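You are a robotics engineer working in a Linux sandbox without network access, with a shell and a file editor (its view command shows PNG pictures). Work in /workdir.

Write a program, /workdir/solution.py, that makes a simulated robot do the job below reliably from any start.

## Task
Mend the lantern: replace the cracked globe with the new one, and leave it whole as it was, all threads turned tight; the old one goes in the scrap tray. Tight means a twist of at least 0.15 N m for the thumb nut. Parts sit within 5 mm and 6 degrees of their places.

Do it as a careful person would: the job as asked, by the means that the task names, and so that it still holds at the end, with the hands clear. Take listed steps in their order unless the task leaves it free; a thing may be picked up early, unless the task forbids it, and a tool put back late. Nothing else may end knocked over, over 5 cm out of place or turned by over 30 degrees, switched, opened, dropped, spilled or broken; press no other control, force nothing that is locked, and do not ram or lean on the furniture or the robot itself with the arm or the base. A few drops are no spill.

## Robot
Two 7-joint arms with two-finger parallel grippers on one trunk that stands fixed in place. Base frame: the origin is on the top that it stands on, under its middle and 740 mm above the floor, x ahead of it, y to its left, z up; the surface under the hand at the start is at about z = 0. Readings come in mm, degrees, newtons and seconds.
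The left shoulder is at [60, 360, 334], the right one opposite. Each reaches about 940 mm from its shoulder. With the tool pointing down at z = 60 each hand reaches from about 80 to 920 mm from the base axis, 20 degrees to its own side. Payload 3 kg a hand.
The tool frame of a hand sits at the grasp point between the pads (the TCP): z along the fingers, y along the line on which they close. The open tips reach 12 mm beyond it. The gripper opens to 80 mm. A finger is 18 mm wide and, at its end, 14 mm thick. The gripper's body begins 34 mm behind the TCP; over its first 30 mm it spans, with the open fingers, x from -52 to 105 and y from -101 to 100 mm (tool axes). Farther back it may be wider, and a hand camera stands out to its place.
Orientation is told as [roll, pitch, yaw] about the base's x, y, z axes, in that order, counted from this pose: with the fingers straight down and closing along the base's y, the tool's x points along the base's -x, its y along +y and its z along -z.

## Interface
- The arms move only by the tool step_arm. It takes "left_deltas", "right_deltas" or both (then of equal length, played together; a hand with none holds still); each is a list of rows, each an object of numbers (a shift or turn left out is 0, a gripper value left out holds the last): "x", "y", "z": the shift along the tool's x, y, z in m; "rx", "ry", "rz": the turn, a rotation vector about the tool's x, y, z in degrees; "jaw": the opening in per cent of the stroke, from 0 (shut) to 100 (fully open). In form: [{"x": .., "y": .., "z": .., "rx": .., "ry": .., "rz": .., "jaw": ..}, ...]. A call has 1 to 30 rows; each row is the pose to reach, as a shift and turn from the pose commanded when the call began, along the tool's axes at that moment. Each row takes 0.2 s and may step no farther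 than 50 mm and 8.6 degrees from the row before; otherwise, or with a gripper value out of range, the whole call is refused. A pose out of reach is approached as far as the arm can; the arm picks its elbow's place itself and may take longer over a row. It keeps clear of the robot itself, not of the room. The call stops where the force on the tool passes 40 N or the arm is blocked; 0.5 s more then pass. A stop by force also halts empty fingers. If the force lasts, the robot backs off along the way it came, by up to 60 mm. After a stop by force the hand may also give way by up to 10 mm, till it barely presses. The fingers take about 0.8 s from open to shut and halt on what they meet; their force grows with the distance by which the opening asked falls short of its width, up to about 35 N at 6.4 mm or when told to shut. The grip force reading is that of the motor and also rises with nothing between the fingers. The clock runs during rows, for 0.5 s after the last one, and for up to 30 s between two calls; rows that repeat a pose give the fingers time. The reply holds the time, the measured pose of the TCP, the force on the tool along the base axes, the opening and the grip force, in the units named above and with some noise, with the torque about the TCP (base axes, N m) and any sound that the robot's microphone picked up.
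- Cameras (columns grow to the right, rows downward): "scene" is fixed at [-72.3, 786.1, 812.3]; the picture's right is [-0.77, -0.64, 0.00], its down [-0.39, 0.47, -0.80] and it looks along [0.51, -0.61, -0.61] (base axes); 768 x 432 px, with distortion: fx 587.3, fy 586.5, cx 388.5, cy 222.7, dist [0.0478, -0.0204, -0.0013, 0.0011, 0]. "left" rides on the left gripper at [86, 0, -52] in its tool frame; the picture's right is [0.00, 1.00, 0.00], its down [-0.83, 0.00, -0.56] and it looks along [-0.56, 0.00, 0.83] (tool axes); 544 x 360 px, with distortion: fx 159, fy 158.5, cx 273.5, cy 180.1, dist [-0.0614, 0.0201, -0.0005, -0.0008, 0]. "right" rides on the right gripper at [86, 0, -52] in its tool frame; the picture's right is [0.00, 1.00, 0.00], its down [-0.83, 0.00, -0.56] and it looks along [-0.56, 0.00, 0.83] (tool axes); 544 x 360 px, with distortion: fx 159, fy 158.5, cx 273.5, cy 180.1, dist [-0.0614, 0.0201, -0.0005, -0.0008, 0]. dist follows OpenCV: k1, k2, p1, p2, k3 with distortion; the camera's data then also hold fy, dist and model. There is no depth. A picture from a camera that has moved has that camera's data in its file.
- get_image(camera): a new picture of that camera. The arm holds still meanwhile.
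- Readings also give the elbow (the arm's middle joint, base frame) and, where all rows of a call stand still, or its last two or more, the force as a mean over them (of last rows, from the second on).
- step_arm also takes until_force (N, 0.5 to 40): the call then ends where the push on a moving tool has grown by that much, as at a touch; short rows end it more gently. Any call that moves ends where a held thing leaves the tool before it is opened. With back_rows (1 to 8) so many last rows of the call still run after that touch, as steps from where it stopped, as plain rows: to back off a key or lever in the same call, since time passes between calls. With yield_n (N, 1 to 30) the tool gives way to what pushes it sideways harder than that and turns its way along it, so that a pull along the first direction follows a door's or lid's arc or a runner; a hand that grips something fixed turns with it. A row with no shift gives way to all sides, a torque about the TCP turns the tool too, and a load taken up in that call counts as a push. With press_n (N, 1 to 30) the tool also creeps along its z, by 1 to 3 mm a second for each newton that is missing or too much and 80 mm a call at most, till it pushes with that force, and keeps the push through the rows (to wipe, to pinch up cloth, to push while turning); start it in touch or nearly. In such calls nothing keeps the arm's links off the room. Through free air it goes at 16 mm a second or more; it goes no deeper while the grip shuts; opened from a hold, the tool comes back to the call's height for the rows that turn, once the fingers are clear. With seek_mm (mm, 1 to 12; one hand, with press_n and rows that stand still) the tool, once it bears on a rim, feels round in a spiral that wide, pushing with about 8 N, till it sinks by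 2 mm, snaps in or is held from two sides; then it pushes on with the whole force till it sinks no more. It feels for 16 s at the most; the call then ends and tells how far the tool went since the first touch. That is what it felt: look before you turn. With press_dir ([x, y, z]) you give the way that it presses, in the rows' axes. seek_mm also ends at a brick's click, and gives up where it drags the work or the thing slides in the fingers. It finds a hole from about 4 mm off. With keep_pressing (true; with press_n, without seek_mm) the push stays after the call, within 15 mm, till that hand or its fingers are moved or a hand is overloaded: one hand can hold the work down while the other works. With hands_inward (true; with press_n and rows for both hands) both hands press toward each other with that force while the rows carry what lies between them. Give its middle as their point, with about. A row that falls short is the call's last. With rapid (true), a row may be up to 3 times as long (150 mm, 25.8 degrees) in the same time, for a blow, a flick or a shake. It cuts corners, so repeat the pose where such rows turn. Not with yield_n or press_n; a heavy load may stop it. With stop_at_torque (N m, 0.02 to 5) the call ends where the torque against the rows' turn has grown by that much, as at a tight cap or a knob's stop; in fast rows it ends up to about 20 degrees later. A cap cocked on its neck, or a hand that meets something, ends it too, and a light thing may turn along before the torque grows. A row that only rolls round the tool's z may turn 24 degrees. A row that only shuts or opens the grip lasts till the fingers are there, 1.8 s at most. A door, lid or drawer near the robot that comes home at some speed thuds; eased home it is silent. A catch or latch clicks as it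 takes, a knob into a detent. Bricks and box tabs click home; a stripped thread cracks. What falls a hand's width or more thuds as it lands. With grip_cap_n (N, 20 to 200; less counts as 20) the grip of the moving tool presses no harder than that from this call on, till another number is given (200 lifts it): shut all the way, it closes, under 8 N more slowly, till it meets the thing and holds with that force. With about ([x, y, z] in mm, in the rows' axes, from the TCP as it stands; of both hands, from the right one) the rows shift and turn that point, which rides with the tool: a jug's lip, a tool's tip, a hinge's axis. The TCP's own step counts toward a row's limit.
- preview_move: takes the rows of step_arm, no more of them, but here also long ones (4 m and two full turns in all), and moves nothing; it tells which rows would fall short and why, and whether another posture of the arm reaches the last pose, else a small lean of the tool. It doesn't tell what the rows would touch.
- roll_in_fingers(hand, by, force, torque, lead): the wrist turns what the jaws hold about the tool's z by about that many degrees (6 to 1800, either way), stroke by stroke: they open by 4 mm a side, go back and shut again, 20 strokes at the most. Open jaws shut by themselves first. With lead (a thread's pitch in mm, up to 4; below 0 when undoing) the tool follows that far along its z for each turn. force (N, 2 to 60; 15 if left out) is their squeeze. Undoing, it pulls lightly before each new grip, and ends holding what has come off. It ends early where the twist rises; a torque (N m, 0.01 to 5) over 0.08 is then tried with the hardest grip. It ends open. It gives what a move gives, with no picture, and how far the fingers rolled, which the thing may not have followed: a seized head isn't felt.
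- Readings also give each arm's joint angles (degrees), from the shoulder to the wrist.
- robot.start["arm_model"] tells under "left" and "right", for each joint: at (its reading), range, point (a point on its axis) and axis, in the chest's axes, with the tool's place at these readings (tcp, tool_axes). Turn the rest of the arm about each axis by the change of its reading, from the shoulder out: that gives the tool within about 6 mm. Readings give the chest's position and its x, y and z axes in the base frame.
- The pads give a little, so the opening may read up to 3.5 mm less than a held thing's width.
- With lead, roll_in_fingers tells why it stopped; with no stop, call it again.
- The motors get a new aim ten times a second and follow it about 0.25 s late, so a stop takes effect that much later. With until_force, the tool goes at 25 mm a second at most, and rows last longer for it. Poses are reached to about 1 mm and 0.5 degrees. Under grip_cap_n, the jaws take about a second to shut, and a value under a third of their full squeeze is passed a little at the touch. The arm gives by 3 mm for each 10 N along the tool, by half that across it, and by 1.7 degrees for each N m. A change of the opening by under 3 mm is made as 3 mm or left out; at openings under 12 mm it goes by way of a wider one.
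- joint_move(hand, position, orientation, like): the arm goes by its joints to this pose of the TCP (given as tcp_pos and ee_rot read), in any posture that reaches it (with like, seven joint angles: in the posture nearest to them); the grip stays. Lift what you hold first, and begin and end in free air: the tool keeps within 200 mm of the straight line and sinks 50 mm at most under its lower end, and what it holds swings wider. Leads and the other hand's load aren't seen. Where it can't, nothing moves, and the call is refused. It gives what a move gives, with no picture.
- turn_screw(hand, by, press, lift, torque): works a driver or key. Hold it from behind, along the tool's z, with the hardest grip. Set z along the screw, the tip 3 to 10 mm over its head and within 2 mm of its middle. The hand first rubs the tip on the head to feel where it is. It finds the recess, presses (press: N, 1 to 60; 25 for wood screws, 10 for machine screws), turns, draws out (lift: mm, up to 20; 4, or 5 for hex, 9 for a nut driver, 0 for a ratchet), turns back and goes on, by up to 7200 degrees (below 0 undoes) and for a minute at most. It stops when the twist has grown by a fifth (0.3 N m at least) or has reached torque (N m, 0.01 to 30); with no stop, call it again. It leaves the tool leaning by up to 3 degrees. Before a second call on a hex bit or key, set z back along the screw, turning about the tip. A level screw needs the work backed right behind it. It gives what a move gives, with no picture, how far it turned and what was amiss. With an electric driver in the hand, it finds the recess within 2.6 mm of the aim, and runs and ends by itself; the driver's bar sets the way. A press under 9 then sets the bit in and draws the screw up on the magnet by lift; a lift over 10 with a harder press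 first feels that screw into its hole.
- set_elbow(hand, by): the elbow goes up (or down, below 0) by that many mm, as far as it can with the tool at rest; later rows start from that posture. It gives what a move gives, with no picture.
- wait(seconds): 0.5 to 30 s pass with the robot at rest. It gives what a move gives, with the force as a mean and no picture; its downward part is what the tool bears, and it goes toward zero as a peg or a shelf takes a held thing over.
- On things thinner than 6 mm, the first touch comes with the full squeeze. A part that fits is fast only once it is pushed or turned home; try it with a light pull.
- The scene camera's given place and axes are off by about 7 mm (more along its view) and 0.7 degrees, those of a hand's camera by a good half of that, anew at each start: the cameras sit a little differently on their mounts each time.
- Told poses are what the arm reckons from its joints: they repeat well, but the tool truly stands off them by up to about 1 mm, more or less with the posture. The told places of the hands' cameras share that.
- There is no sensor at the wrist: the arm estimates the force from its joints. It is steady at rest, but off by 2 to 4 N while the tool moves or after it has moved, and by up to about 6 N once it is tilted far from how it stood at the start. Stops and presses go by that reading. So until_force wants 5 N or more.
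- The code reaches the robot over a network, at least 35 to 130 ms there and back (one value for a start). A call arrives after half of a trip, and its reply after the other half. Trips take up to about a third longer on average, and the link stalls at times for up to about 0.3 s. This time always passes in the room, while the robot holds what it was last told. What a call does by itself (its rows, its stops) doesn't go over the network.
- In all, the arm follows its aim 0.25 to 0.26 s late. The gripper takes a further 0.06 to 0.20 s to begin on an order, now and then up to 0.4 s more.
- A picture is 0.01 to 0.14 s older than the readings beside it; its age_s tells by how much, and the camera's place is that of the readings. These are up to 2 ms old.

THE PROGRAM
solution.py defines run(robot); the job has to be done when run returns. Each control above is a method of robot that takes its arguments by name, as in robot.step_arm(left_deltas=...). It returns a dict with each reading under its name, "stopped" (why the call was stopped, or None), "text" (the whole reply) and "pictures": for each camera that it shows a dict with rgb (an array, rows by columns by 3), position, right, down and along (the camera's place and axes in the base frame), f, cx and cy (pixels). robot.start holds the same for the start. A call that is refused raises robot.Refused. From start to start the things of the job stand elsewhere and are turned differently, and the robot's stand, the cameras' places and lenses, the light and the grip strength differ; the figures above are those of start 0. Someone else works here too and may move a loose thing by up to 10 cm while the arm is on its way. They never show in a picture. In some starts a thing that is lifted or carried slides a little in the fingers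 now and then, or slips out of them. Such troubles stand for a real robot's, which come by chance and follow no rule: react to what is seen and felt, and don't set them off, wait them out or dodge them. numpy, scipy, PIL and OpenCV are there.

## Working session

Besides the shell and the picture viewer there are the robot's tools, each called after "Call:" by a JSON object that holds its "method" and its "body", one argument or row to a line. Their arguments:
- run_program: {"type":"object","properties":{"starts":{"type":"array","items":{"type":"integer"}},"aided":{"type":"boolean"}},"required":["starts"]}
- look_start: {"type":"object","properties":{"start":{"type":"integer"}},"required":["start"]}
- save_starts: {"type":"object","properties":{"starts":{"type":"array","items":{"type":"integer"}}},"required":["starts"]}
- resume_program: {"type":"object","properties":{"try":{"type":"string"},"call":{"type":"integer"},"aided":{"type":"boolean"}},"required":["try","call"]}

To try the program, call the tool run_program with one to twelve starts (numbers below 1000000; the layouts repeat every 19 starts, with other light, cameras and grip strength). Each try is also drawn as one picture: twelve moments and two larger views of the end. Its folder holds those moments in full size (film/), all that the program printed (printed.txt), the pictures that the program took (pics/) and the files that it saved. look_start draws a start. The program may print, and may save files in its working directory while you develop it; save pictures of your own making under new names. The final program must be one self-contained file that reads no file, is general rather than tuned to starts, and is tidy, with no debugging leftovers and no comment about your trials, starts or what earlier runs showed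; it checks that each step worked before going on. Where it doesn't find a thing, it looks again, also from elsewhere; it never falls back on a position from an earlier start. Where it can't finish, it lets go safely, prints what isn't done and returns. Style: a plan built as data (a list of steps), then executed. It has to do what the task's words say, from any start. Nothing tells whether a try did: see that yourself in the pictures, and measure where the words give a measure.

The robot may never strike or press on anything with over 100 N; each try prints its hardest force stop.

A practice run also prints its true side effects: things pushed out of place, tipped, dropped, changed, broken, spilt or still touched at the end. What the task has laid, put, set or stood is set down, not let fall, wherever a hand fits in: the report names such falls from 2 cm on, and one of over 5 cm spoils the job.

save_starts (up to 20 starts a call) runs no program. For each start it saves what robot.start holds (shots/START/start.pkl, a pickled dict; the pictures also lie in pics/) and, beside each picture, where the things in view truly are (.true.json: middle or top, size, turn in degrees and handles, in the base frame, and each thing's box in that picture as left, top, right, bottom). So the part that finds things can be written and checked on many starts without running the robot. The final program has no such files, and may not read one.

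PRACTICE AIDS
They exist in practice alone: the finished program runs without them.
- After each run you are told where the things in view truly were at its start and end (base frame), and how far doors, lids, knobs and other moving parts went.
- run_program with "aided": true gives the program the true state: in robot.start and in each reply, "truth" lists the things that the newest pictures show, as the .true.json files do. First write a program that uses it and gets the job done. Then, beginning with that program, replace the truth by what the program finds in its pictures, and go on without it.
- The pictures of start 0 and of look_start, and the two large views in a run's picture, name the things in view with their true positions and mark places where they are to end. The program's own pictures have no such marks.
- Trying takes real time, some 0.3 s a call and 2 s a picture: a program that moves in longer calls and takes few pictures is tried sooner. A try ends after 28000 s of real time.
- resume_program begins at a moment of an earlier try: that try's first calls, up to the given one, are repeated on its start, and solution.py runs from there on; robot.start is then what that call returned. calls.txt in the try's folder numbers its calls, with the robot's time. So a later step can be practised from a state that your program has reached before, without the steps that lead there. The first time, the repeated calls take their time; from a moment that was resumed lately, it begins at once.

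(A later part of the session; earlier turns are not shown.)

View /workdir/tmp/m.png

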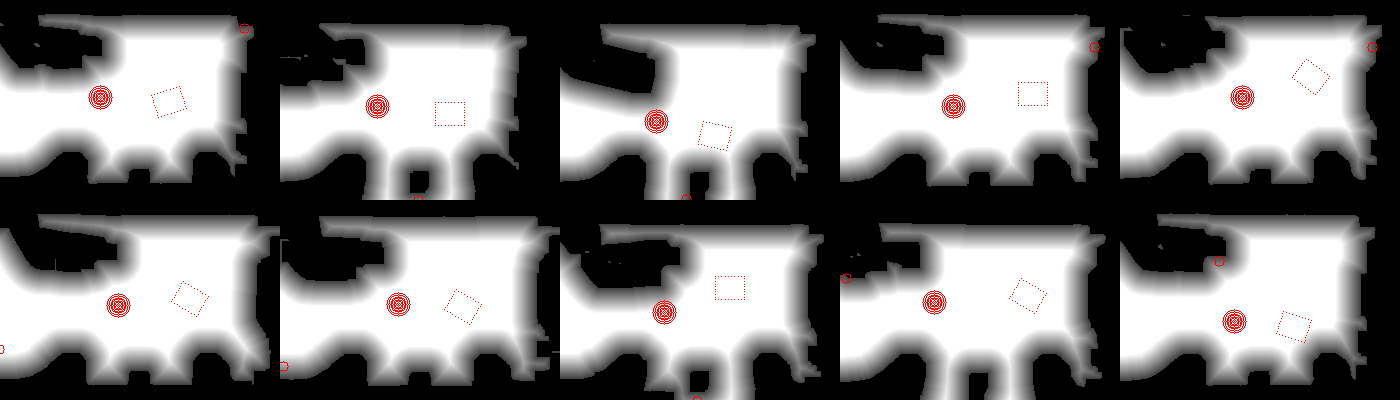

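```bash
cd /workdir; ls . src; wc -l src/*; cat src/a_head.py src/b_arm.py
```

```text
.:
cam.py
e1.py
e2.py
e3.py
e4.py
e5.py
kin.py
lib0.py
mont.py
off.py
pics
runs
shots
solution.py
src
start0
t1.py
t10.py
t11.py
t12.py
t13.py
t2.py
t3.py
t4.py
t5.py
t6.py
t7.py
t8.py
t9.py
tmp

src:
a_head.py
b_arm.py
c_parts.py
d_plan.py
dev_base.py
dev_rec.py
e_view.py
f_world.py
x_aided.py
x_look.py
x_survey.py
   25 src/a_head.py
  237 src/b_arm.py
  153 src/c_parts.py
  102 src/d_plan.py
    6 src/dev_base.py
   24 src/dev_rec.py
  178 src/e_view.py
  191 src/f_world.py
  110 src/x_aided.py
   10 src/x_look.py
    7 src/x_survey.py
 1043 total
"""Mend the lantern: take it apart, scrap the cracked globe, fit the new one, build it up again.

The right arm does the work and finds everything with its own camera. Lengths are in mm, angles in
degrees, places in the base frame. A hand pose is [x, y, z, azimuth, tilt]: the camera's side of the
hand faces the azimuth, and the fingers lean that way from straight down by the tilt.
"""
from dataclasses import dataclass, replace

import cv2
import numpy as np
from scipy import ndimage
from scipy.spatial.transform import Rotation

UP = np.array([0.0, 0.0, 1.0])
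FINGERS_DOWN = np.diag([-1.0, 1.0, -1.0])


class Trouble(Exception):
    """A step did not work out."""


class Slipped(Trouble):
    """The part is no longer in the fingers."""


# ---------------------------------------------------------------- poses and the arm's model

def wrap(angle):
    return (angle + 180.0) % 360.0 - 180.0


def unit(v):
    return v / np.maximum(np.linalg.norm(v, axis=-1, keepdims=True), 1e-9)


def grid(*spans):
    return np.stack(np.meshgrid(*spans, indexing="ij"), -1).astype(float)


def heading(angle):
    return np.array([np.cos(np.radians(angle)), np.sin(np.radians(angle)), 0.0])


def bearing(v):
    return float(np.degrees(np.arctan2(v[1], v[0])))


def apart(a, b):
    """Distance as seen from above."""
    return np.linalg.norm((a - b)[..., :2], axis=-1)


def tool_axes(azimuth, tilt):
    """The tool's axes as columns, for one hand pose or an array of them."""
    a, t = np.broadcast_arrays(np.radians(azimuth), np.radians(tilt))
    x = np.stack([np.cos(t) * np.cos(a), np.cos(t) * np.sin(a), np.sin(t)], -1)
    z = np.stack([np.sin(t) * np.cos(a), np.sin(t) * np.sin(a), -np.cos(t)], -1)
    return np.stack([x, np.cross(z, x), z], -1)


def make_pose(point, azimuth, tilt):
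    shape = np.broadcast_shapes(np.shape(point)[:-1], np.shape(azimuth), np.shape(tilt))
    pose = np.empty(shape + (5,))
    pose[..., :3], pose[..., 3], pose[..., 4] = point, azimuth, tilt
    return pose


def drawn_back(pose, by):
    """The pose moved backward along the fingers."""
    return make_pose(pose[..., :3] - by * tool_axes(pose[..., 3], pose[..., 4])[..., 2], pose[..., 3], pose[..., 4])


def at_height(pose, z):
    pose = np.array(pose, float)
    pose[..., 2] = z
    return pose


def raised(pose, by):
    return at_height(pose, pose[..., 2] + by)


class Chain:
    """Kinematics of one arm, for many postures at once."""

    # Spheres round the hand and wrist, in the tool frame: x, y, z, radius.
    HAND = np.array([[0, y, -64, 33] for y in (-72, -36, 0, 36, 72)]
                    + [[-34, 0, -50, 20], [90, 0, -64, 24], [55, 0, -85, 18],
                       [0, 0, -115, 48], [0, -55, -125, 36], [0, 0, -165, 50], [0, 0, -210, 54]], float)

    def __init__(self, start, hand):
        model = start["arm_model"][hand]
        chest, origin = np.array(start["chest axes"], float).T, np.array(start["chest position"], float)
        self.at, self.range = np.array(model["at"], float), np.array(model["range"], float)
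        self.points = np.array(model["point"]) @ chest.T + origin
        self.axes = unit(np.array(model["axis"]) @ chest.T)
        self.tcp = chest @ model["tcp"] + origin
        self.tool = Rotation.from_matrix(chest @ np.array(model["tool_axes"]).T).as_matrix()
        self.shoulder = self.points[0]
        self.cross = np.cross(np.eye(3), self.axes[:, None])

    def forward(self, q):
        """TCP, tool axes, joint points and joint axes for postures q (n by 7)."""
        angle = np.radians(q - self.at)[..., None, None]
        turns = np.eye(3) + np.sin(angle) * self.cross + (1 - np.cos(angle)) * (self.cross @ self.cross)
        rot, shift = np.eye(3)[None], np.zeros((len(q), 3))
        points, axes = np.empty((2, len(q), 7, 3))
        for j in range(7):
            points[:, j], axes[:, j] = rot @ self.points[j] + shift, rot @ self.axes[j]
            rot = rot @ turns[:, j]
            shift = points[:, j] - rot @ self.points[j]
        return rot @ self.tcp + shift, rot @ self.tool, points, axes

    def reach(self, q, poses, rounds):
        """Postures for the poses by least joint motion, as the arm finds them, and the miss in mm."""
        goal = tool_axes(poses[..., 3], poses[..., 4])
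        for _ in range(rounds):
            tcp, tool, points, axes = self.forward(q)
            turn = Rotation.from_matrix(goal @ tool.transpose(0, 2, 1)).as_rotvec()
            error = np.concatenate([(poses[..., :3] - tcp) / 1000, turn], 1)
            jac = np.concatenate([np.cross(axes, tcp[:, None] - points) / 1000, axes], 2)
            step = jac @ np.linalg.solve(jac.transpose(0, 2, 1) @ jac + 1e-5 * np.eye(6), error[..., None])
            step = np.degrees(step[..., 0])
            q = q + step * np.minimum(1, 20 / np.abs(step).max(1).clip(1e-9))[:, None]
            q = q.clip(self.range[:, 0], self.range[:, 1])
        return q, 1000 * np.linalg.norm(error * [1, 1, 1, 0.2, 0.2, 0.2], axis=1)

    def postures(self, poses):
        """Elbow-up postures for each pose: (index of the pose, joint angles)."""
        seeds = np.array([[-swing * 0.7, 30, swing, 110, wrist, 70, roll] for swing in (-45, 0, 45)
                          for wrist, roll in ((0, -90), (0, 30), (70, 30), (-70, -30))], float)
        index = np.repeat(np.arange(len(poses)), len(seeds))
        q = np.tile(seeds, (len(poses), 1))
        away = poses[index, :2] - self.shoulder[:2]
        q[:, 0] += np.degrees(np.arctan2(away[:, 1], away[:, 0])) * self.axes[0, 2]
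        q, miss = self.reach(q, poses[index], 22)
        good = (miss < 0.5) & (self.margin(q) > 8) & (np.abs(q[:, 2]) < 85)
        index, q = index[good], q[good]
        _, first = np.unique(np.column_stack([index, np.round(q[:, [2, 4, 6]] / 30)]), axis=0, return_index=True)
        return index[first], q[first]

    def margin(self, q):
        return np.minimum(q - self.range[:, 0], self.range[:, 1] - q).min(-1)

    def spheres(self, q, opening):
        """Centres and radii of spheres that cover the hand and, the last nine, the forearm."""
        tcp, tool, points, axes = self.forward(q)
        fingers = [[0, side * (opening / 2 + out), z, radius] for side in (-1, 1)
                   for out, z, radius in ((7, 3, 9), (16, -18, 12))]
        hand = np.vstack([self.HAND, fingers])
        wrist, along, pin = points[:, 4], axes[:, 4], axes[:, 5]
        arm = [(wrist - 25 * pin, 56), (wrist + 25 * pin, 56), (wrist + 75 * pin, 56),
               (wrist - 90 * along + 85 * pin, 42), (wrist - 170 * along + 55 * pin, 48),
               (wrist - 240 * along, 62), (wrist - 320 * along, 64),
               (points[:, 3] + 55 * axes[:, 3], 64), (points[:, 3] - 55 * axes[:, 3], 64)]
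        centres = tcp[:, None] + hand[:, :3] @ tool.transpose(0, 2, 1)
        return (np.concatenate([centres, np.stack([c for c, _ in arm], 1)], 1),
                np.concatenate([hand[:, 3], [r for _, r in arm]]))


class Arm:
    """Moves one arm and keeps its latest readings."""

    def __init__(self, robot, hand):
        self.robot, self.hand, self.reply = robot, hand, robot.start
        self.chain = Chain(robot.start, hand)

    def read(self, name):
        return np.array(self.reply[f"{self.hand}_{name}"], float)

    @property
    def joints(self):
        return self.read("joint angles")

    @property
    def width(self):
        return float(self.read("gripper_width"))

    @property
    def tcp(self):
        return self.read("tcp_pos")

    @property
    def axes(self):
        return Rotation.from_euler("xyz", self.read("ee_rot"), degrees=True).as_matrix() @ FINGERS_DOWN

    @property
    def pose(self):
        axes = self.axes
        facing = np.cross(UP, axes[:, 1])
        return make_pose(self.tcp, bearing(facing), np.degrees(np.arctan2(axes[:, 2] @ unit(facing), -axes[2, 2])))

    def call(self, name, **arguments):
        try:
            self.reply = getattr(self.robot, name)(**arguments)
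        except self.robot.Refused as refusal:
            raise Trouble(f"{name} was refused: {refusal}") from refusal
        if "left the tool" in (self.reply["stopped"] or ""):
            raise Slipped("it slipped out of the fingers")
        return self.reply["stopped"]

    def rows(self, rows, **options):
        return self.call("step_arm", **{f"{self.hand}_deltas": rows}, **options)

    def try_move(self, *poses, step=30.0, opening=None, **options):
        """Go straight from pose to pose, at most `step` a row. Returns why it stopped, or None.

        The turn to the first pose takes the shorter way round; later ones are taken as written.
        """
        way = np.array(poses, float)
        last = self.pose
        last[3] = way[0, 3] - wrap(way[0, 3] - last[3])
        path = []
        for k, pose in enumerate(way):
            span = pose - last
            if k < len(way) - 1 and np.abs(span).max() < 1.5:
                continue
            count = int(np.ceil(max(np.linalg.norm(span[:3]) / step, np.linalg.norm(span[3:]) / 7.0, 1)))
            path += [last + span * n / count for n in range(1, count + 1)]
            last = pose
        while path:
            tcp, axes, rows, first = self.tcp, self.axes, [], path[0]
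            while path and len(rows) < 30 and np.abs(path[0] - first)[3:].sum() < 160:
                pose = path.pop(0)
                turn = Rotation.from_matrix(axes.T @ tool_axes(*pose[3:])).as_rotvec(degrees=True)
                values = [*(axes.T @ (pose[:3] - tcp) / 1000), *turn]
                rows.append(dict(zip(("x", "y", "z", "rx", "ry", "rz"), map(float, values))))
                if opening is not None:
                    rows[-1]["jaw"] = opening / 0.8
            stopped = self.rows(rows, **options)
            if stopped:
                return stopped
            if np.linalg.norm(self.tcp - pose[:3]) > 5 or np.abs(wrap(self.pose - pose)[3:]).max() > 3:
                return "it fell short"
        return None

    def move(self, *poses, **options):
        stopped = self.try_move(*poses, **options)
        if stopped:
            raise Trouble(f"the {self.hand} arm did not get there: {stopped}")

    def settle(self, pose, within=0.3):
        """Correct the pose until it is met closely."""
        for _ in range(4):
            turn = Rotation.from_matrix(self.axes.T @ tool_axes(*pose[3:])).magnitude()
            if np.linalg.norm(self.tcp - pose[:3]) < within and np.degrees(turn) < within:
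                break
            self.move(pose)

    def jaws(self, opening):
        self.rows([{"jaw": opening / 0.8}])

    def swing_to(self, q):
        """Go by the joints to this posture."""
        tcp, tool, _, _ = self.chain.forward(q[None])
        angles = Rotation.from_matrix(tool[0] @ FINGERS_DOWN).as_euler("xyz", degrees=True)
        stopped = self.call("joint_move", hand=self.hand, position=tcp[0].tolist(),
                            orientation=angles.tolist(), like=q.tolist())
        if stopped:
            raise Trouble(f"the {self.hand} arm did not get there: {stopped}")
```

```bash
cd /workdir; cat src/c_parts.py src/e_view.py
```

```text
# ---------------------------------------------------------------- the lantern's parts

ROD_TOP = 258.5
NUT_HOME = 248.2   # height of the nut's foot when it is screwed down
TRAY_FLOOR = 4.0
SIDE_TILT = 65.0   # the rod would meet the palm of a hand that took the guard or a globe from above


@dataclass(frozen=True)
class Shape:
    """A round body. Circles: (radius, height) of its edges. Solids: (low, high, their radii, bore)."""
    circles: tuple
    solids: tuple = ()

    @property
    def radius(self):
        return max(radius for radius, _ in self.circles)

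    @property
    def height(self):
        return max(height for _, height in self.circles)

    def with_on_top(self, other, seat):
        return Shape(self.circles + tuple((radius, height + seat) for radius, height in other.circles),
                     self.solids + tuple((low + seat, high + seat, *rest) for low, high, *rest in other.solids))


@dataclass(frozen=True)
class Part:
    name: str
    shape: Shape
    colour: str
    patch: tuple            # radius and height of a ring on it that has this colour
    seat: float             # height of its foot where it is put on the lantern
    entry: float            # height of its foot where it meets what it slides onto
    tip: float              # the fingertips reach down to this height over its foot
    width: float            # opening of the fingers on it
    opening: float          # opening to come and go with
    tilt: float = 0.0
    period: float = 0.0     # it goes back turned as it was, give or take this angle (0: any turn will do)
    leans: tuple = (0, 90)  # it can rest with its axis at these angles to the vertical
    two_way: bool = False   # both ends are alike


BASE = Shape(((41.3, 117), (26, 122.5), (63.5, 48.5), (63.5, 0)),
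             ((0, 48.5, 63.5, 63.5, 0), (48.5, 80, 63.5, 40, 0), (112, 117, 41.3, 41.3, 0)))
GLASS = Shape(((29.2, 82), (29.2, 48), (29.2, 34), (29.2, 0)))

NUT = Part("thumb nut",
           Shape(((3, 14), (11.5, 14), (12.5, 5), (7, 0), (3, 0)), ((5, 13.5, 12.5, 12.5, 0), (0, 5, 7, 7, 0))),
           "brass", patch=(7.5, 9.5), seat=254.3, entry=ROD_TOP, tip=2.5, width=23.7, opening=46, leans=(0, 90, 180))
CAP = Part("vent cap", Shape(((3.5, 16), (23, 17), (23, 0), (3.5, 1)), ((0, 17, 23, 23, 5),)),
           "grey", patch=(14, 8.5), seat=231.5, entry=ROD_TOP, tip=2.5, width=44.6, opening=70,
           period=360, two_way=True)
SHADE = Part("lantern shade",
             Shape(((54, 2.2), (10.8, 24), (3.5, 23)), ((0, 12, 54, 11, 5), (12, 24, 10.8, 10.8, 5))),
             "green", patch=(38, 6), seat=208, entry=ROD_TOP, tip=13.5, width=21.2, opening=48, period=360, leans=(0,))
GUARD = Part("globe guard",
             Shape(((21, 97.5), (36.4, 86.5), (36.5, 3), (32.5, 3)),
                   ((84, 97.5, 24, 24, 21), (82, 86.5, 36.4, 36.4, 21))),
             "grey", patch=(30, 86), seat=118, entry=200, tip=88.3, width=47.5, opening=80, tilt=SIDE_TILT, period=90)
NEW_GLOBE = Part("new globe", GLASS, "grey", patch=(29, 41), seat=118, entry=124, tip=60, width=57, opening=80,
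                 tilt=SIDE_TILT, two_way=True)
OLD_GLOBE = replace(NEW_GLOBE, name="cracked globe")


@dataclass(frozen=True)
class Lie:
    """How a round thing lies: the middle of its foot, and the direction from foot to top."""
    foot: np.ndarray
    axis: np.ndarray

    @property
    def lean(self):
        return float(np.degrees(np.arccos(np.clip(self.axis[2], -1, 1))))

    def at(self, height):
        return self.foot + height * self.axis

    def ring(self, radius, height, count=24):
        first = unit(np.cross(self.axis, np.eye(3)[np.abs(self.axis).argmin()]))
        angle = np.linspace(0, 2 * np.pi, count, endpoint=False)[:, None]
        return self.at(height) + radius * (np.cos(angle) * first + np.sin(angle) * np.cross(self.axis, first))

    def lowest(self, shape):
        slope = np.hypot(*self.axis[:2])
        return min(self.at(height)[2] - radius * slope for radius, height in shape.circles + ((0, 0),))


def standing(foot):
    return Lie(np.array(foot, float), UP)


def resting(part, spot, axis):
    """The part on the surface at `spot`, with its coloured ring over that spot."""
    lie = Lie(spot - part.patch[1] * axis, axis)
    return Lie(lie.foot + UP * (spot[2] - lie.lowest(part.shape)), axis)


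def tip_depth(tilt):
    """How far the fingertips' lowest edge lies under the TCP."""
    return 12 * abs(np.cos(np.radians(tilt))) + 9 * abs(np.sin(np.radians(tilt)))


def body_depth(tilt):
    """How far the rest of the hand reaches under the TCP."""
    return (Chain.HAND[:, 3] - Chain.HAND[:, :3] @ tool_axes(0, tilt)[2]).max()


@dataclass(frozen=True)
class Hold:
    """A part in the fingers: its foot and axis in the tool frame."""
    part: Part
    foot: np.ndarray
    axis: np.ndarray

    @classmethod
    def of(cls, part, lie, tcp, axes):
        return cls(part, (lie.foot - tcp) @ axes, lie.axis @ axes)

    @classmethod
    def planned(cls, part, lie, azimuth, tilt):
        """The hold of a hand that takes the part across its round side."""
        axes = tool_axes(azimuth, tilt)
        level = cls.of(part, lie, lie.foot, axes).level
        tcp = lie.at(part.tip + tip_depth(level))
        tcp[2] = max(tcp[2], lie.lowest(part.shape) + max(tip_depth(tilt), body_depth(tilt)) + 1.5)
        return cls.of(part, lie, tcp, axes)

    @property
    def level(self):
        """The hand's tilt at which the part is upright."""
        return float(np.degrees(np.arctan2(self.axis[0], -self.axis[2])))

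    def lie(self, tcp, axes):
        return Lie(tcp + axes @ self.foot, axes @ self.axis)

    def pose(self, foot, azimuth, tilt):
        return make_pose(foot - tool_axes(azimuth, tilt) @ self.foot, azimuth, tilt)

    def upright_at(self, foot, azimuth):
        return self.pose(foot, azimuth, self.level)

    def down_on(self, spot, azimuth):
        """The pose that sets the part on a surface, as nearly upright as the hand's bulk allows."""
        for tilt in np.linspace(self.level, 0, 90):
            lie = self.lie(np.zeros(3), tool_axes(0, tilt))
            height = -lie.lowest(self.part.shape)
            if -50 < tilt < 80 and height > body_depth(tilt) + 2:
                break
        return self.pose(spot + UP * (height + lie.foot[2]), azimuth, tilt)


# ---------------------------------------------------------------- pictures

HAND_ROW = 296   # from this row on, a picture shows the gripper's body


def ramp(values, zero, one):
    return ((values - zero) / (one - zero)).clip(0, 1)


@dataclass
class Camera:
    mount: np.ndarray         # shift and turn from its told place to its true one
    wood: np.ndarray = None   # the hue of the table top as this camera sees it


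class View:
    """A picture of the hand's camera, with its edges and colours."""

    def __init__(self, picture, arm, camera):
        self.picture, self.camera = picture, camera
        self.position = np.array(picture["position"], float)
        self.axes = np.column_stack([picture[name] for name in ("right", "down", "along")])
        self.open = np.ones(picture["rgb"].shape[:2], np.float32)
        self.hide_hand(arm)
        rgb = cv2.GaussianBlur(picture["rgb"].astype(np.float32), (0, 0), 0.7)
        hue = np.log(rgb[..., :2] + 4) - np.log(rgb[..., 1:] + 4)
        if camera.wood is None:
            table = grid(range(150, 600, 10), range(-400, 100, 10), [0]).reshape(-1, 3)
            camera.wood = np.median(self.sample(hue, self.project(table)), 0)
        red, yellow = np.moveaxis(hue - camera.wood, -1, 0)
        self.colours = {"wood": ramp(np.abs(red), 0.13, 0.09) * ramp(yellow, -0.15, -0.10) * ramp(yellow, 0.3, 0.2),
                        "green": ramp(red, -0.4, -0.55),
                        "red": ramp(red, 0.25, 0.45),
                        "brass": ramp(yellow - 0.7 * red.clip(0), 0.12, 0.35) * ramp(red, -0.45, -0.3),
                        "grey": ramp(red + yellow, -0.08, -0.3) * ramp(red, -0.55, -0.4) * ramp(red, 0.25, 0.1)}
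        grain = unit(np.exp([camera.wood.sum(), camera.wood[1], 0]).astype(np.float32))
        plain = rgb - 0.6 * (rgb @ grain)[..., None] * grain
        self.slopes = [cv2.Sobel(plain, cv2.CV_32F, *order) / 8 for order in ((1, 0), (0, 1))]

    def hide(self, points):
        corners = cv2.convexHull(self.project(points).clip(-500, 1000).astype(np.int32))
        cv2.fillConvexPoly(self.open, corners, 0)

    def hide_hand(self, arm):
        def box(*spans):
            return arm.tcp + grid(*spans).reshape(-1, 3) @ arm.axes.T

        for side in (-1, 1):
            inner = arm.width / 2
            tip = box((-11, 11), side * np.array([inner - 1, inner + 16]), (-10, 13))
            self.hide(tip)
            self.hide(np.vstack([box((-11, 11), side * np.array([inner + 1, inner + 17]), (-8, 8)),
                                 box((-12, 14), side * np.array([inner + 4, inner + 42]), (-36, -30))]))
        self.open[HAND_ROW:] = 0

    def project(self, points, shift=0.0):
        """Column and row of points; far off the picture for those behind the camera."""
        mount = self.camera.mount + shift
        ray = (points - self.position) @ self.axes - mount[..., :3]
        ray = ray - np.cross(np.radians(mount[..., 3:]), ray)
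        x, y = np.moveaxis((ray[..., :2] / ray[..., 2:].clip(1e-3)).clip(-3, 3), -1, 0)
        picture = self.picture
        k1, k2, p1, p2, k3 = picture["dist"]
        r2 = x * x + y * y
        gain = 1 + r2 * (k1 + r2 * (k2 + r2 * k3))
        column = picture["cx"] + picture["f"] * (x * gain + 2 * p1 * x * y + p2 * (r2 + 2 * x * x))
        row = picture["cy"] + picture["fy"] * (y * gain + 2 * p2 * x * y + p1 * (r2 + 2 * y * y))
        return np.where(ray[..., 2:] > 1, np.stack([column, row], -1), -1000)

    @staticmethod
    def sample(image, pixels):
        flat = pixels.reshape(-1, 2).astype(np.float32)
        grid = np.pad(flat, ((0, 1024 - len(flat) % 1024), (0, 0))).reshape(-1, 1024, 2)
        values = cv2.remap(image, grid, None, cv2.INTER_LINEAR).reshape(-1, *image.shape[2:])
        return values[:len(flat)].reshape(pixels.shape[:-1] + image.shape[2:])

    def shows(self, colour, points):
        """How much each point has this colour, and how far it is in sight."""
        pixels = self.project(points)
        return self.sample(self.colours[colour], pixels), self.sample(self.open, pixels)

    def hide_part(self, shape, lie):
        self.hide(np.vstack([lie.ring(radius + 2, height) for radius, height in shape.circles]))

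    def edge(self, pixels, normals):
        """How much more the colour changes along the normals than across them."""
        gx, gy = (self.sample(slope, pixels) for slope in self.slopes)
        nx, ny = normals[..., :1], normals[..., 1:]
        return (np.linalg.norm(gx * nx + gy * ny, axis=-1) - np.linalg.norm(gy * nx - gx * ny, axis=-1)).clip(0)


class Match:
    """Lays the circles of a round shape onto the edges in some views.

    A try is 11 numbers: a shift of the foot along `basis`, a turn about the first two directions
    of the basis, and a change of the camera's mount.
    """

    def __init__(self, views, shape, lie, basis=None):
        self.views, self.lie = views, lie
        self.basis = np.eye(3) if basis is None else basis
        points = np.vstack([lie.ring(radius, height, int(np.clip(2 * radius, 16, 60))) - lie.foot
                            for radius, height in shape.circles])
        tangents = unit(np.cross(lie.axis, points))
        shown = [~self.covered(shape, points, view) for view in views]
        self.outlines = [np.stack([points[keep], points[keep] + tangents[keep] / 10]) for keep in shown]

    def covered(self, shape, points, view):
        """Which points the shape itself hides from the camera."""
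        toward = unit(view.position - self.lie.foot - points)
        rise = toward @ self.lie.axis + 1e-9
        hidden = np.zeros(len(points), bool)
        for low, high, low_radius, high_radius, bore in shape.solids:
            crossings = (np.linspace(low + 0.3, high - 0.3, 8) - (points @ self.lie.axis)[:, None]) / rise[:, None]
            way = np.hstack([crossings, np.tile(np.geomspace(2, 80, 10), (len(points), 1))]).clip(0)
            ray = points[:, None] + way[..., None] * toward[:, None]
            height = ray @ self.lie.axis
            radius = np.linalg.norm(ray - height[..., None] * self.lie.axis, axis=-1)
            wall = np.interp(height, [low, high], [low_radius, high_radius]) - 0.1
            hidden |= ((height > low + 0.1) & (height < high - 0.1) & (radius < wall) & (radius > bore + 0.1)).any(1)
        return hidden

    def placed(self, tries):
        turns = Rotation.from_rotvec(tries[:, 3:5] @ self.basis[:2], degrees=True).as_matrix()
        return self.lie.foot + tries[:, :3] @ self.basis, turns

    def trace(self, tries):
        """For each view: the view, pixels and normals of the outline (tries by points by 2)."""
        feet, turns = self.placed(tries)
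        for view, outline in zip(self.views, self.outlines):
            points = feet[:, None] + outline[:, None] @ turns.transpose(0, 2, 1)
            pixels, ahead = view.project(points, tries[:, None, 5:])
            yield view, pixels, unit(ahead - pixels)[..., ::-1] * [1, -1]

    def scores(self, tries):
        """The share of the outline in sight that lies on an edge."""
        total, count = 0.0, 15.0
        for view, pixels, normals in self.trace(tries):
            seen, edge = view.sample(view.open, pixels), view.edge(pixels, normals)
            total, count = total + (seen * edge / (edge + 2.5)).sum(1), count + seen.sum(1)
        return total / count

    def scan(self, *spans):
        """The best try of a grid over the first numbers, and its score."""
        tries = np.pad(grid(*spans).reshape(-1, len(spans)), ((0, 0), (0, 11 - len(spans))))
        scores = self.scores(tries)
        return tries[scores.argmax()], scores.max()

    def refine(self, first, spread, reaches=(2.5, 2, 1.5, 1.5)):
        """Draw the outline to the nearest edges; `spread` tells how far each number may stray."""
        spread = np.pad(np.array(spread, float), (0, 11 - len(spread)))
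        now = first
        for reach in reaches:
            offsets = np.arange(-reach, reach + 0.1, 0.25)
            slopes, misses, weights = [], [], []
            for view, pixels, normals in self.trace(now + np.vstack([np.zeros(11), np.eye(11) / 100])):
                normal = normals[0]
                across = pixels[0, :, None] + offsets[:, None] * normal[:, None]
                edge = view.edge(across, normal[:, None]) * view.sample(view.open, across)
                best = (edge * np.exp(-0.25 * (offsets / reach) ** 2)).argmax(1)
                peak = edge.max(1) * (np.abs(offsets[best]) < reach - 0.1)
                slopes.append(100 * ((pixels[1:] - pixels[0]) * normal).sum(-1).T * spread)
                misses.append(offsets[best])
                weights.append(peak / (peak + 4) * view.sample(view.open, pixels[0]))
            slope, miss, weight = map(np.concatenate, (slopes, misses, weights))
            strayed, step = (now - first) / spread.clip(1e-9), np.zeros(11)
            for scale in (2.0, 1.0, 0.6, 0.4):
                trust = weight / (1 + ((miss - slope @ step) / scale) ** 2) ** 2
                step = np.linalg.solve(slope.T * trust @ slope + np.eye(11), slope.T * trust @ miss - strayed)
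            now = now + step * spread
        return now

    def result(self, best):
        """The lie of a try, and its score."""
        feet, turns = self.placed(best[None])
        return Lie(feet[0], turns[0] @ self.lie.axis), float(self.scores(best[None])[0])
```

```bash
cd /workdir; cat src/f_world.py src/d_plan.py
```

```text
# ---------------------------------------------------------------- what stands where

CELL = 5.0
CELLS = grid(np.arange(-100, 900, CELL), np.arange(-700, 700, CELL), [0])[:, :, 0]
FIXED_HEIGHT = 270.0   # whatever stands at or beyond the table's edges is taken to be this high
SURE = 0.27            # the score from which a match counts


def votes(views, colour, height, blur):
    """How much most views show this colour at that height over each cell; NaN where none sees it."""
    shares = []
    for view in views:
        share, seen = view.shows(colour, CELLS + UP * height)
        share, seen = (ndimage.gaussian_filter(image, blur / CELL) for image in (share * seen, seen))
        shares.append(np.where(seen > 0.6, share / seen.clip(0.1), np.nan))
    shares = np.sort(shares, 0)
    return np.take_along_axis(shares, ((np.isfinite(shares).sum(0) - 1) // 3).clip(0)[None], 0)[0]


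def peaks(scores, count, spacing, least):
    scores, found = np.nan_to_num(scores), []
    while len(found) < count and scores.max() > least:
        found.append(CELLS[np.unravel_index(scores.argmax(), scores.shape)].copy())
        scores = np.where(apart(CELLS, found[-1]) < spacing, 0, scores)
    return found


def span(reach, step):
    return step * np.arange(-round(reach / step), round(reach / step) + 1)


def upright_basis(axis):
    across = unit(np.cross(UP, axis + [1e-6, 0, 0]))
    return np.array([UP, across, np.cross(UP, across)])


def likeness(views, part, lie, edge_score):
    """The score of the edges, lessened where the part's colour is not there."""
    share, seen = np.hstack([view.shows(part.colour, lie.ring(*part.patch)) for view in views])
    return edge_score * (0.4 + 0.6 * ramp((share * seen).sum() / (seen.sum() + 1), 0.03, 0.3))


def tray_outline(margin):
    """Points round the tray's rim, in its own axes."""
    half = np.array([75.0, 60.0, 0.0]) + [margin, margin, 0]
    corners = half * [[1, 1, 0], [-1, 1, 0], [-1, -1, 0], [1, -1, 0], [1, 1, 0]]
    return np.vstack([np.linspace(a, b, 9, endpoint=False) for a, b in zip(corners, corners[1:])])


def turned(points, yaw):
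    return points @ Rotation.from_euler("z", yaw, degrees=True).as_matrix().T


class World:
    """What is known of the table and the things on it."""

    def __init__(self):
        self.lantern = self.tray = self.tray_yaw = self.free = None
        self.stack = {OLD_GLOBE: OLD_GLOBE.seat, GUARD: GUARD.seat, SHADE: SHADE.seat, CAP: CAP.seat, NUT: NUT_HOME}
        self.loose = {}                 # part: how it lies on the table
        self.lost = {NEW_GLOBE: None}   # part: where it was last

    def lie(self, part):
        return standing(self.lantern + UP * self.stack[part]) if part in self.stack else self.loose[part]

    def drop(self, part):
        """Forget where a part is."""
        for record in (self.stack, self.loose, self.lost):
            record.pop(part, None)

    def lose(self, part, last):
        self.drop(part)
        self.lost[part] = last

    def in_tray(self, point):
        return bool((np.abs(turned(point - self.tray, -self.tray_yaw)[:2]) < [70, 55]).all())

    def surface(self, point):
        return np.append(point[:2], TRAY_FLOOR * self.in_tray(point))

    def lantern_shape(self):
        shape = BASE
        for part, seat in self.stack.items():
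            shape = shape.with_on_top(part.shape, seat)
        return shape

    def posts(self, without=None):
        """Upright cylinders that cover the things on the table: x, y, radius, top."""
        body = [(64, 55), (52, 85), (42, 125), (12, 185), (4, ROD_TOP)]
        body += [(part.shape.radius, seat + part.shape.height) for part, seat in self.stack.items() if part != without]
        posts = [(*self.lantern[:2], radius, top) for radius, top in body]
        posts += [(x, y, 4, 30) for x, y, _ in self.tray + turned(tray_outline(-2), self.tray_yaw)]
        for part, lie in self.loose.items():
            if part != without:
                radius, height = part.shape.radius, part.shape.height
                top = max(lie.foot[2], lie.at(height)[2]) + radius * np.hypot(*lie.axis[:2])
                posts += [(*lie.at(share * height)[:2], radius, top) for share in (0.2, 0.8)]
        return posts

    def room_at(self, points):
        """Distance from the table's edges and from what is fixed on it."""
        index = ((points[..., :2] - CELLS[0, 0, :2]) / CELL).round().astype(int).clip(0, np.array(self.free.shape) - 1)
        return self.free[index[..., 0], index[..., 1]]

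    # Finding things in pictures.

    def map_table(self, views):
        blocked = np.nan_to_num(votes(views, "wood", 30, 5)) < 0.3
        blocked &= (apart(CELLS, self.lantern) > 85) & (apart(CELLS, self.tray) > 110)
        blocked &= np.nan_to_num(votes(views, "grey", 30, 5), nan=1) + np.nan_to_num(votes(views, "green", 30, 5)) > 0.3
        blocked = cv2.morphologyEx(blocked.astype(np.uint8), cv2.MORPH_OPEN, np.ones((15, 15), np.uint8))
        self.free = CELL * ndimage.distance_transform_edt(blocked == 0)

    def match_lantern(self, views, near, reach, step):
        match = Match(views, self.lantern_shape(), standing(near))
        first, _ = match.scan(span(reach, step), span(reach, step))
        lie, score = match.result(match.refine(first, [step, step]))
        return lie.foot, score

    def find_lantern(self, views):
        found = [self.match_lantern(views, spot, 36, 3) for spot in peaks(votes(views, "green", 40, 20), 3, 70, 0.2)]
        foot, score = max(found, key=lambda item: item[1], default=(None, 0))
        if score < SURE:
            raise Trouble("the lantern is not in sight")
        self.lantern = foot

    def find_tray(self, views, near=None):
        starts = peaks(votes(views, "red", 20, 30), 1, 1, 0.3) if near is None else [near]
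        outlines = np.stack([tray_outline(-8), tray_outline(8)]) + UP * 30
        best = (0.3, None, None)
        for start, yaw in ((start, yaw) for start in starts for yaw in range(0, 180, 6)):
            centres = start + grid(*[span(30 if near is None else 110, 5)] * 2, [0]).reshape(-1, 3)
            red, seen = np.stack([view.shows("red", centres[:, None, None] + turned(outlines, yaw)) for view in views], 1)
            scores = ((red[:, :, 0] - red[:, :, 1]) * seen.min(2)).mean((0, 2))
            best = max(best, (scores.max(), centres[scores.argmax()], yaw), key=lambda item: item[0])
        if best[1] is None:
            raise Trouble("the scrap tray is not in sight")
        _, self.tray, self.tray_yaw = best

    def likely_spots(self, views, part):
        """Places on the table that have the part's colour and belong to nothing else."""
        scores = votes(views, part.colour, min(part.patch[1], 60), part.shape.radius / 2.5)
        scores[(self.free < 12) | (apart(CELLS, self.lantern) < 72)] = 0
        for other, lie in self.loose.items():
            if other.colour == part.colour:
                scores[apart(CELLS, lie.at(other.patch[1])) < other.shape.radius + 10] = 0
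        last = self.lost.get(part)
        if last is not None:
            scores /= 1 + apart(CELLS, last) / 600
        return peaks(scores, 5, 35, 0.06)

    def match_lie(self, views, part, near, reach, axes):
        """The best way for the part to rest on the table about `near`, and its score."""
        rough = []
        for axis in axes:
            match = Match(views, part.shape, resting(part, self.surface(near), axis), upright_basis(axis))
            rough.append((match, *match.scan([0], span(reach, 2), span(reach, 2))))
        found = []
        for match, first, _ in sorted(rough, key=lambda item: -item[2])[:5]:
            lie, score = match.result(match.refine(first, [0.2, 3, 3, 5], (3.5, 2.5, 2, 1.5)))
            found.append((lie, likeness(views, part, lie, score)))
        return max(found, key=lambda item: item[1])

    def match_any_lie(self, views, part, near, reach):
        axes = [UP] + [-UP] * (180 in part.leans)
        if 90 in part.leans:
            axes += [heading(yaw) for yaw in np.arange(0, 180 if part.two_way else 360, 7.5 if part.tilt else 15)]
        return self.match_lie(views, part, near, reach, axes)

    def match_on_rod(self, views, part, heights):
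        """The height at which the part best fits onto the rod, and the score."""
        found = []
        for height in heights:
            match = Match(views, part.shape, standing(self.lantern + UP * height), upright_basis(UP))
            lie, score = match.result(match.refine(np.zeros(11), [1, 1, 1]))
            found.append((float(lie.foot[2]), likeness(views, part, lie, score)))
        return max(found, key=lambda item: item[1])

    def missing(self, view):
        """The things at whose places the view shows the bare table."""
        probes = [("lantern", "green", standing(self.lantern).ring(55, 40), 0.25),
                  ("scrap tray", "red", self.tray + turned(tray_outline(-10), self.tray_yaw) + UP * 20, 0.25)]
        probes += [(part, part.colour, lie.ring(*part.patch), 0.65) for part, lie in self.loose.items()]
        gone = []
        for thing, colour, points, limit in probes:
            (own, seen), (wood, _) = view.shows(colour, points), view.shows("wood", points)
            if (wood * seen * ramp(own, 0.25, 0.05)).mean() > limit:
                gone.append(thing)
        return gone


# ---------------------------------------------------------------- routes

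TRAVEL_HEIGHT = 400.0
AZIMUTHS = np.arange(0.0, 360.0, 15.0)
# Upright cylinders that belong to the robot: x, y, radius, top.
OWN_POSTS = [(0, 0, 50, 130), (60, 0, 30, 125), (-25, 0, 30, 300), (-65, 0, 30, 500), (-110, 0, 35, 900),
             (60, 360, 95, 140), (60, 360, 60, 720), (10, 305, 50, 390), (110, 415, 50, 390), (60, -360, 90, 420)]


class Routes:
    """Rates ways for the arm by their room to joint limits and to what stands about."""

    def __init__(self, chain, world):
        self.chain, self.world = chain, world

    def clearance(self, q, part, held, beside):
        """Least gap in mm; things within reach of the fingers at `beside` are left out for the hand."""
        centres, radii = self.chain.spheres(q)
        hand = np.arange(len(radii)) < len(Chain.HAND)
        gap = (centres[..., 2] - radii + 25).min(1)
        if held:
            foot = self.chain.forward(q)[0] - UP * part.grip
            centres = np.concatenate([centres, (foot + UP * (part.radius + 20))[:, None]], 1)
            radii, hand = np.append(radii, part.radius), np.append(hand, True)
        for x, y, radius, top in OWN_POSTS + self.world.posts(without=part):
            gaps = np.hypot((np.hypot(centres[..., 0] - x, centres[..., 1] - y) - radius).clip(0),
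                            (centres[..., 2] - top).clip(0)) - radii
            if any(np.hypot(x - spot[0], y - spot[1]) < 15 for spot in beside):
                gaps = gaps[:, ~hand]
            elif np.hypot(x - self.chain.shoulder[0], y - self.chain.shoulder[1]) < 15:
                gaps = gaps[:, hand]
            gap = np.minimum(gap, gaps.min(1) + (15 if top < 40 else 0))
        return np.minimum(gap, self.world.table.clearance(centres, radii))

    def rate(self, q, way, part=None, held=False, beside=()):
        """Follow ways (n by k by 5) from postures q. Returns room (1: ample, 0: none), effort, last postures."""
        room, effort = np.ones(len(q)), np.zeros(len(q))
        for a, b in zip(way.transpose(1, 0, 2)[:-1], way.transpose(1, 0, 2)[1:]):
            count = int(np.ceil(max(np.linalg.norm((b - a)[:, :3], axis=1).max() / 45,
                                    np.abs(b - a)[:, 3:].max() / 14, 1)))
            for k in range(1, count + 1):
                new, miss = self.chain.reach(q, a + (b - a) * k / count, 3)
                effort += np.abs(new - q).max(1)
                q = new
                room = np.minimum.reduce([room, (self.chain.margin(q) - 4) / 22, (q[:, 3] - 32) / 20,
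                                          self.clearance(q, part, held, beside) / 40, 2 - miss / 2])
        return room, effort, q

    def picks(self, part, foot, azimuths):
        """Ways down to a part and up with it: the ways, first postures, room, effort, last postures."""
        grasp = make_pose(foot + UP * part.grip, azimuths, part.tilt)
        near = drawn_back(grasp, 70)
        way = np.stack([at_height(near, TRAVEL_HEIGHT), near, grasp, raised(grasp, free_lift(foot))], 1)
        index, q = self.chain.postures(way[:, 0])
        if not len(q):
            raise Trouble(f"the {part.name} is out of reach")
        room, effort, last = self.rate(q, way[index], part, beside=[foot])
        return way[index], q, room, effort / 4 + np.abs(q[:, 2]), last

    def carries(self, part, q, start, foot, turn=None):
        """Ways on from lifted poses to set the part down at `foot`: index of the start, ways, room, effort."""
        turns = np.arange(-270.0, 271.0, 15.0)
        if part.period and turn is not None:
            turns = np.arange(-360.0, 361.0, part.period) + wrap(turn)
            turns = turns[np.abs(turns) <= 270]
        index, by, bend = (v.ravel() for v in np.meshgrid(np.arange(len(q)), turns, [0.45, 1.0], indexing="ij"))
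        first = start[index]
        down = make_pose(foot + UP * part.grip, first[:, 3] + by, part.tilt)
        over = raised(down, free_lift(foot))
        share = np.where(first[:, 2] > over[:, 2], bend, 1 - bend)[:, None]
        via = at_height(first + share * (over - first), np.maximum(first[:, 2], over[:, 2]))
        way = np.stack([first, via, over, down, drawn_back(down, 70), at_height(drawn_back(down, 70), 300)], 1)
        room, effort, last = self.rate(q[index], way[:, :3], part, held=True)
        room2, effort2, _ = self.rate(last, way[:, 2:], part, beside=[foot])
        return index, way, np.minimum(room, room2), effort + effort2 / 4 + 60 * bend

    def transfer(self, part, foot, goal, turn=None, azimuths=AZIMUTHS):
        """The best way to take a part that is to go to `goal`: first posture, way, room."""
        way, q, room, effort, last = self.picks(part, foot, azimuths)
        keep = np.argsort(-merit(room, effort))[:30]
        index, _, room2, effort2 = self.carries(part, last[keep], way[keep, -1], goal, turn)
        index = keep[index]
        room = np.minimum(room[index], room2)
        best = merit(room, effort[index] + effort2).argmax()
        return q[index[best]], way[index[best]], room[best]

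    def carry(self, part, q, start, goal, turn=None):
        """The best way on with a part in the hand, and its room."""
        _, way, room, effort = self.carries(part, q[None], start[None], goal, turn)
        best = merit(room, effort).argmax()
        return way[best], room[best]


def merit(room, effort):
    return room - effort / 1000


def free_lift(foot):
    """How far a part has to rise from here before it may go sideways."""
    return ROD_TOP + 18 - foot[2] if foot[2] > 100 else 65.0
```

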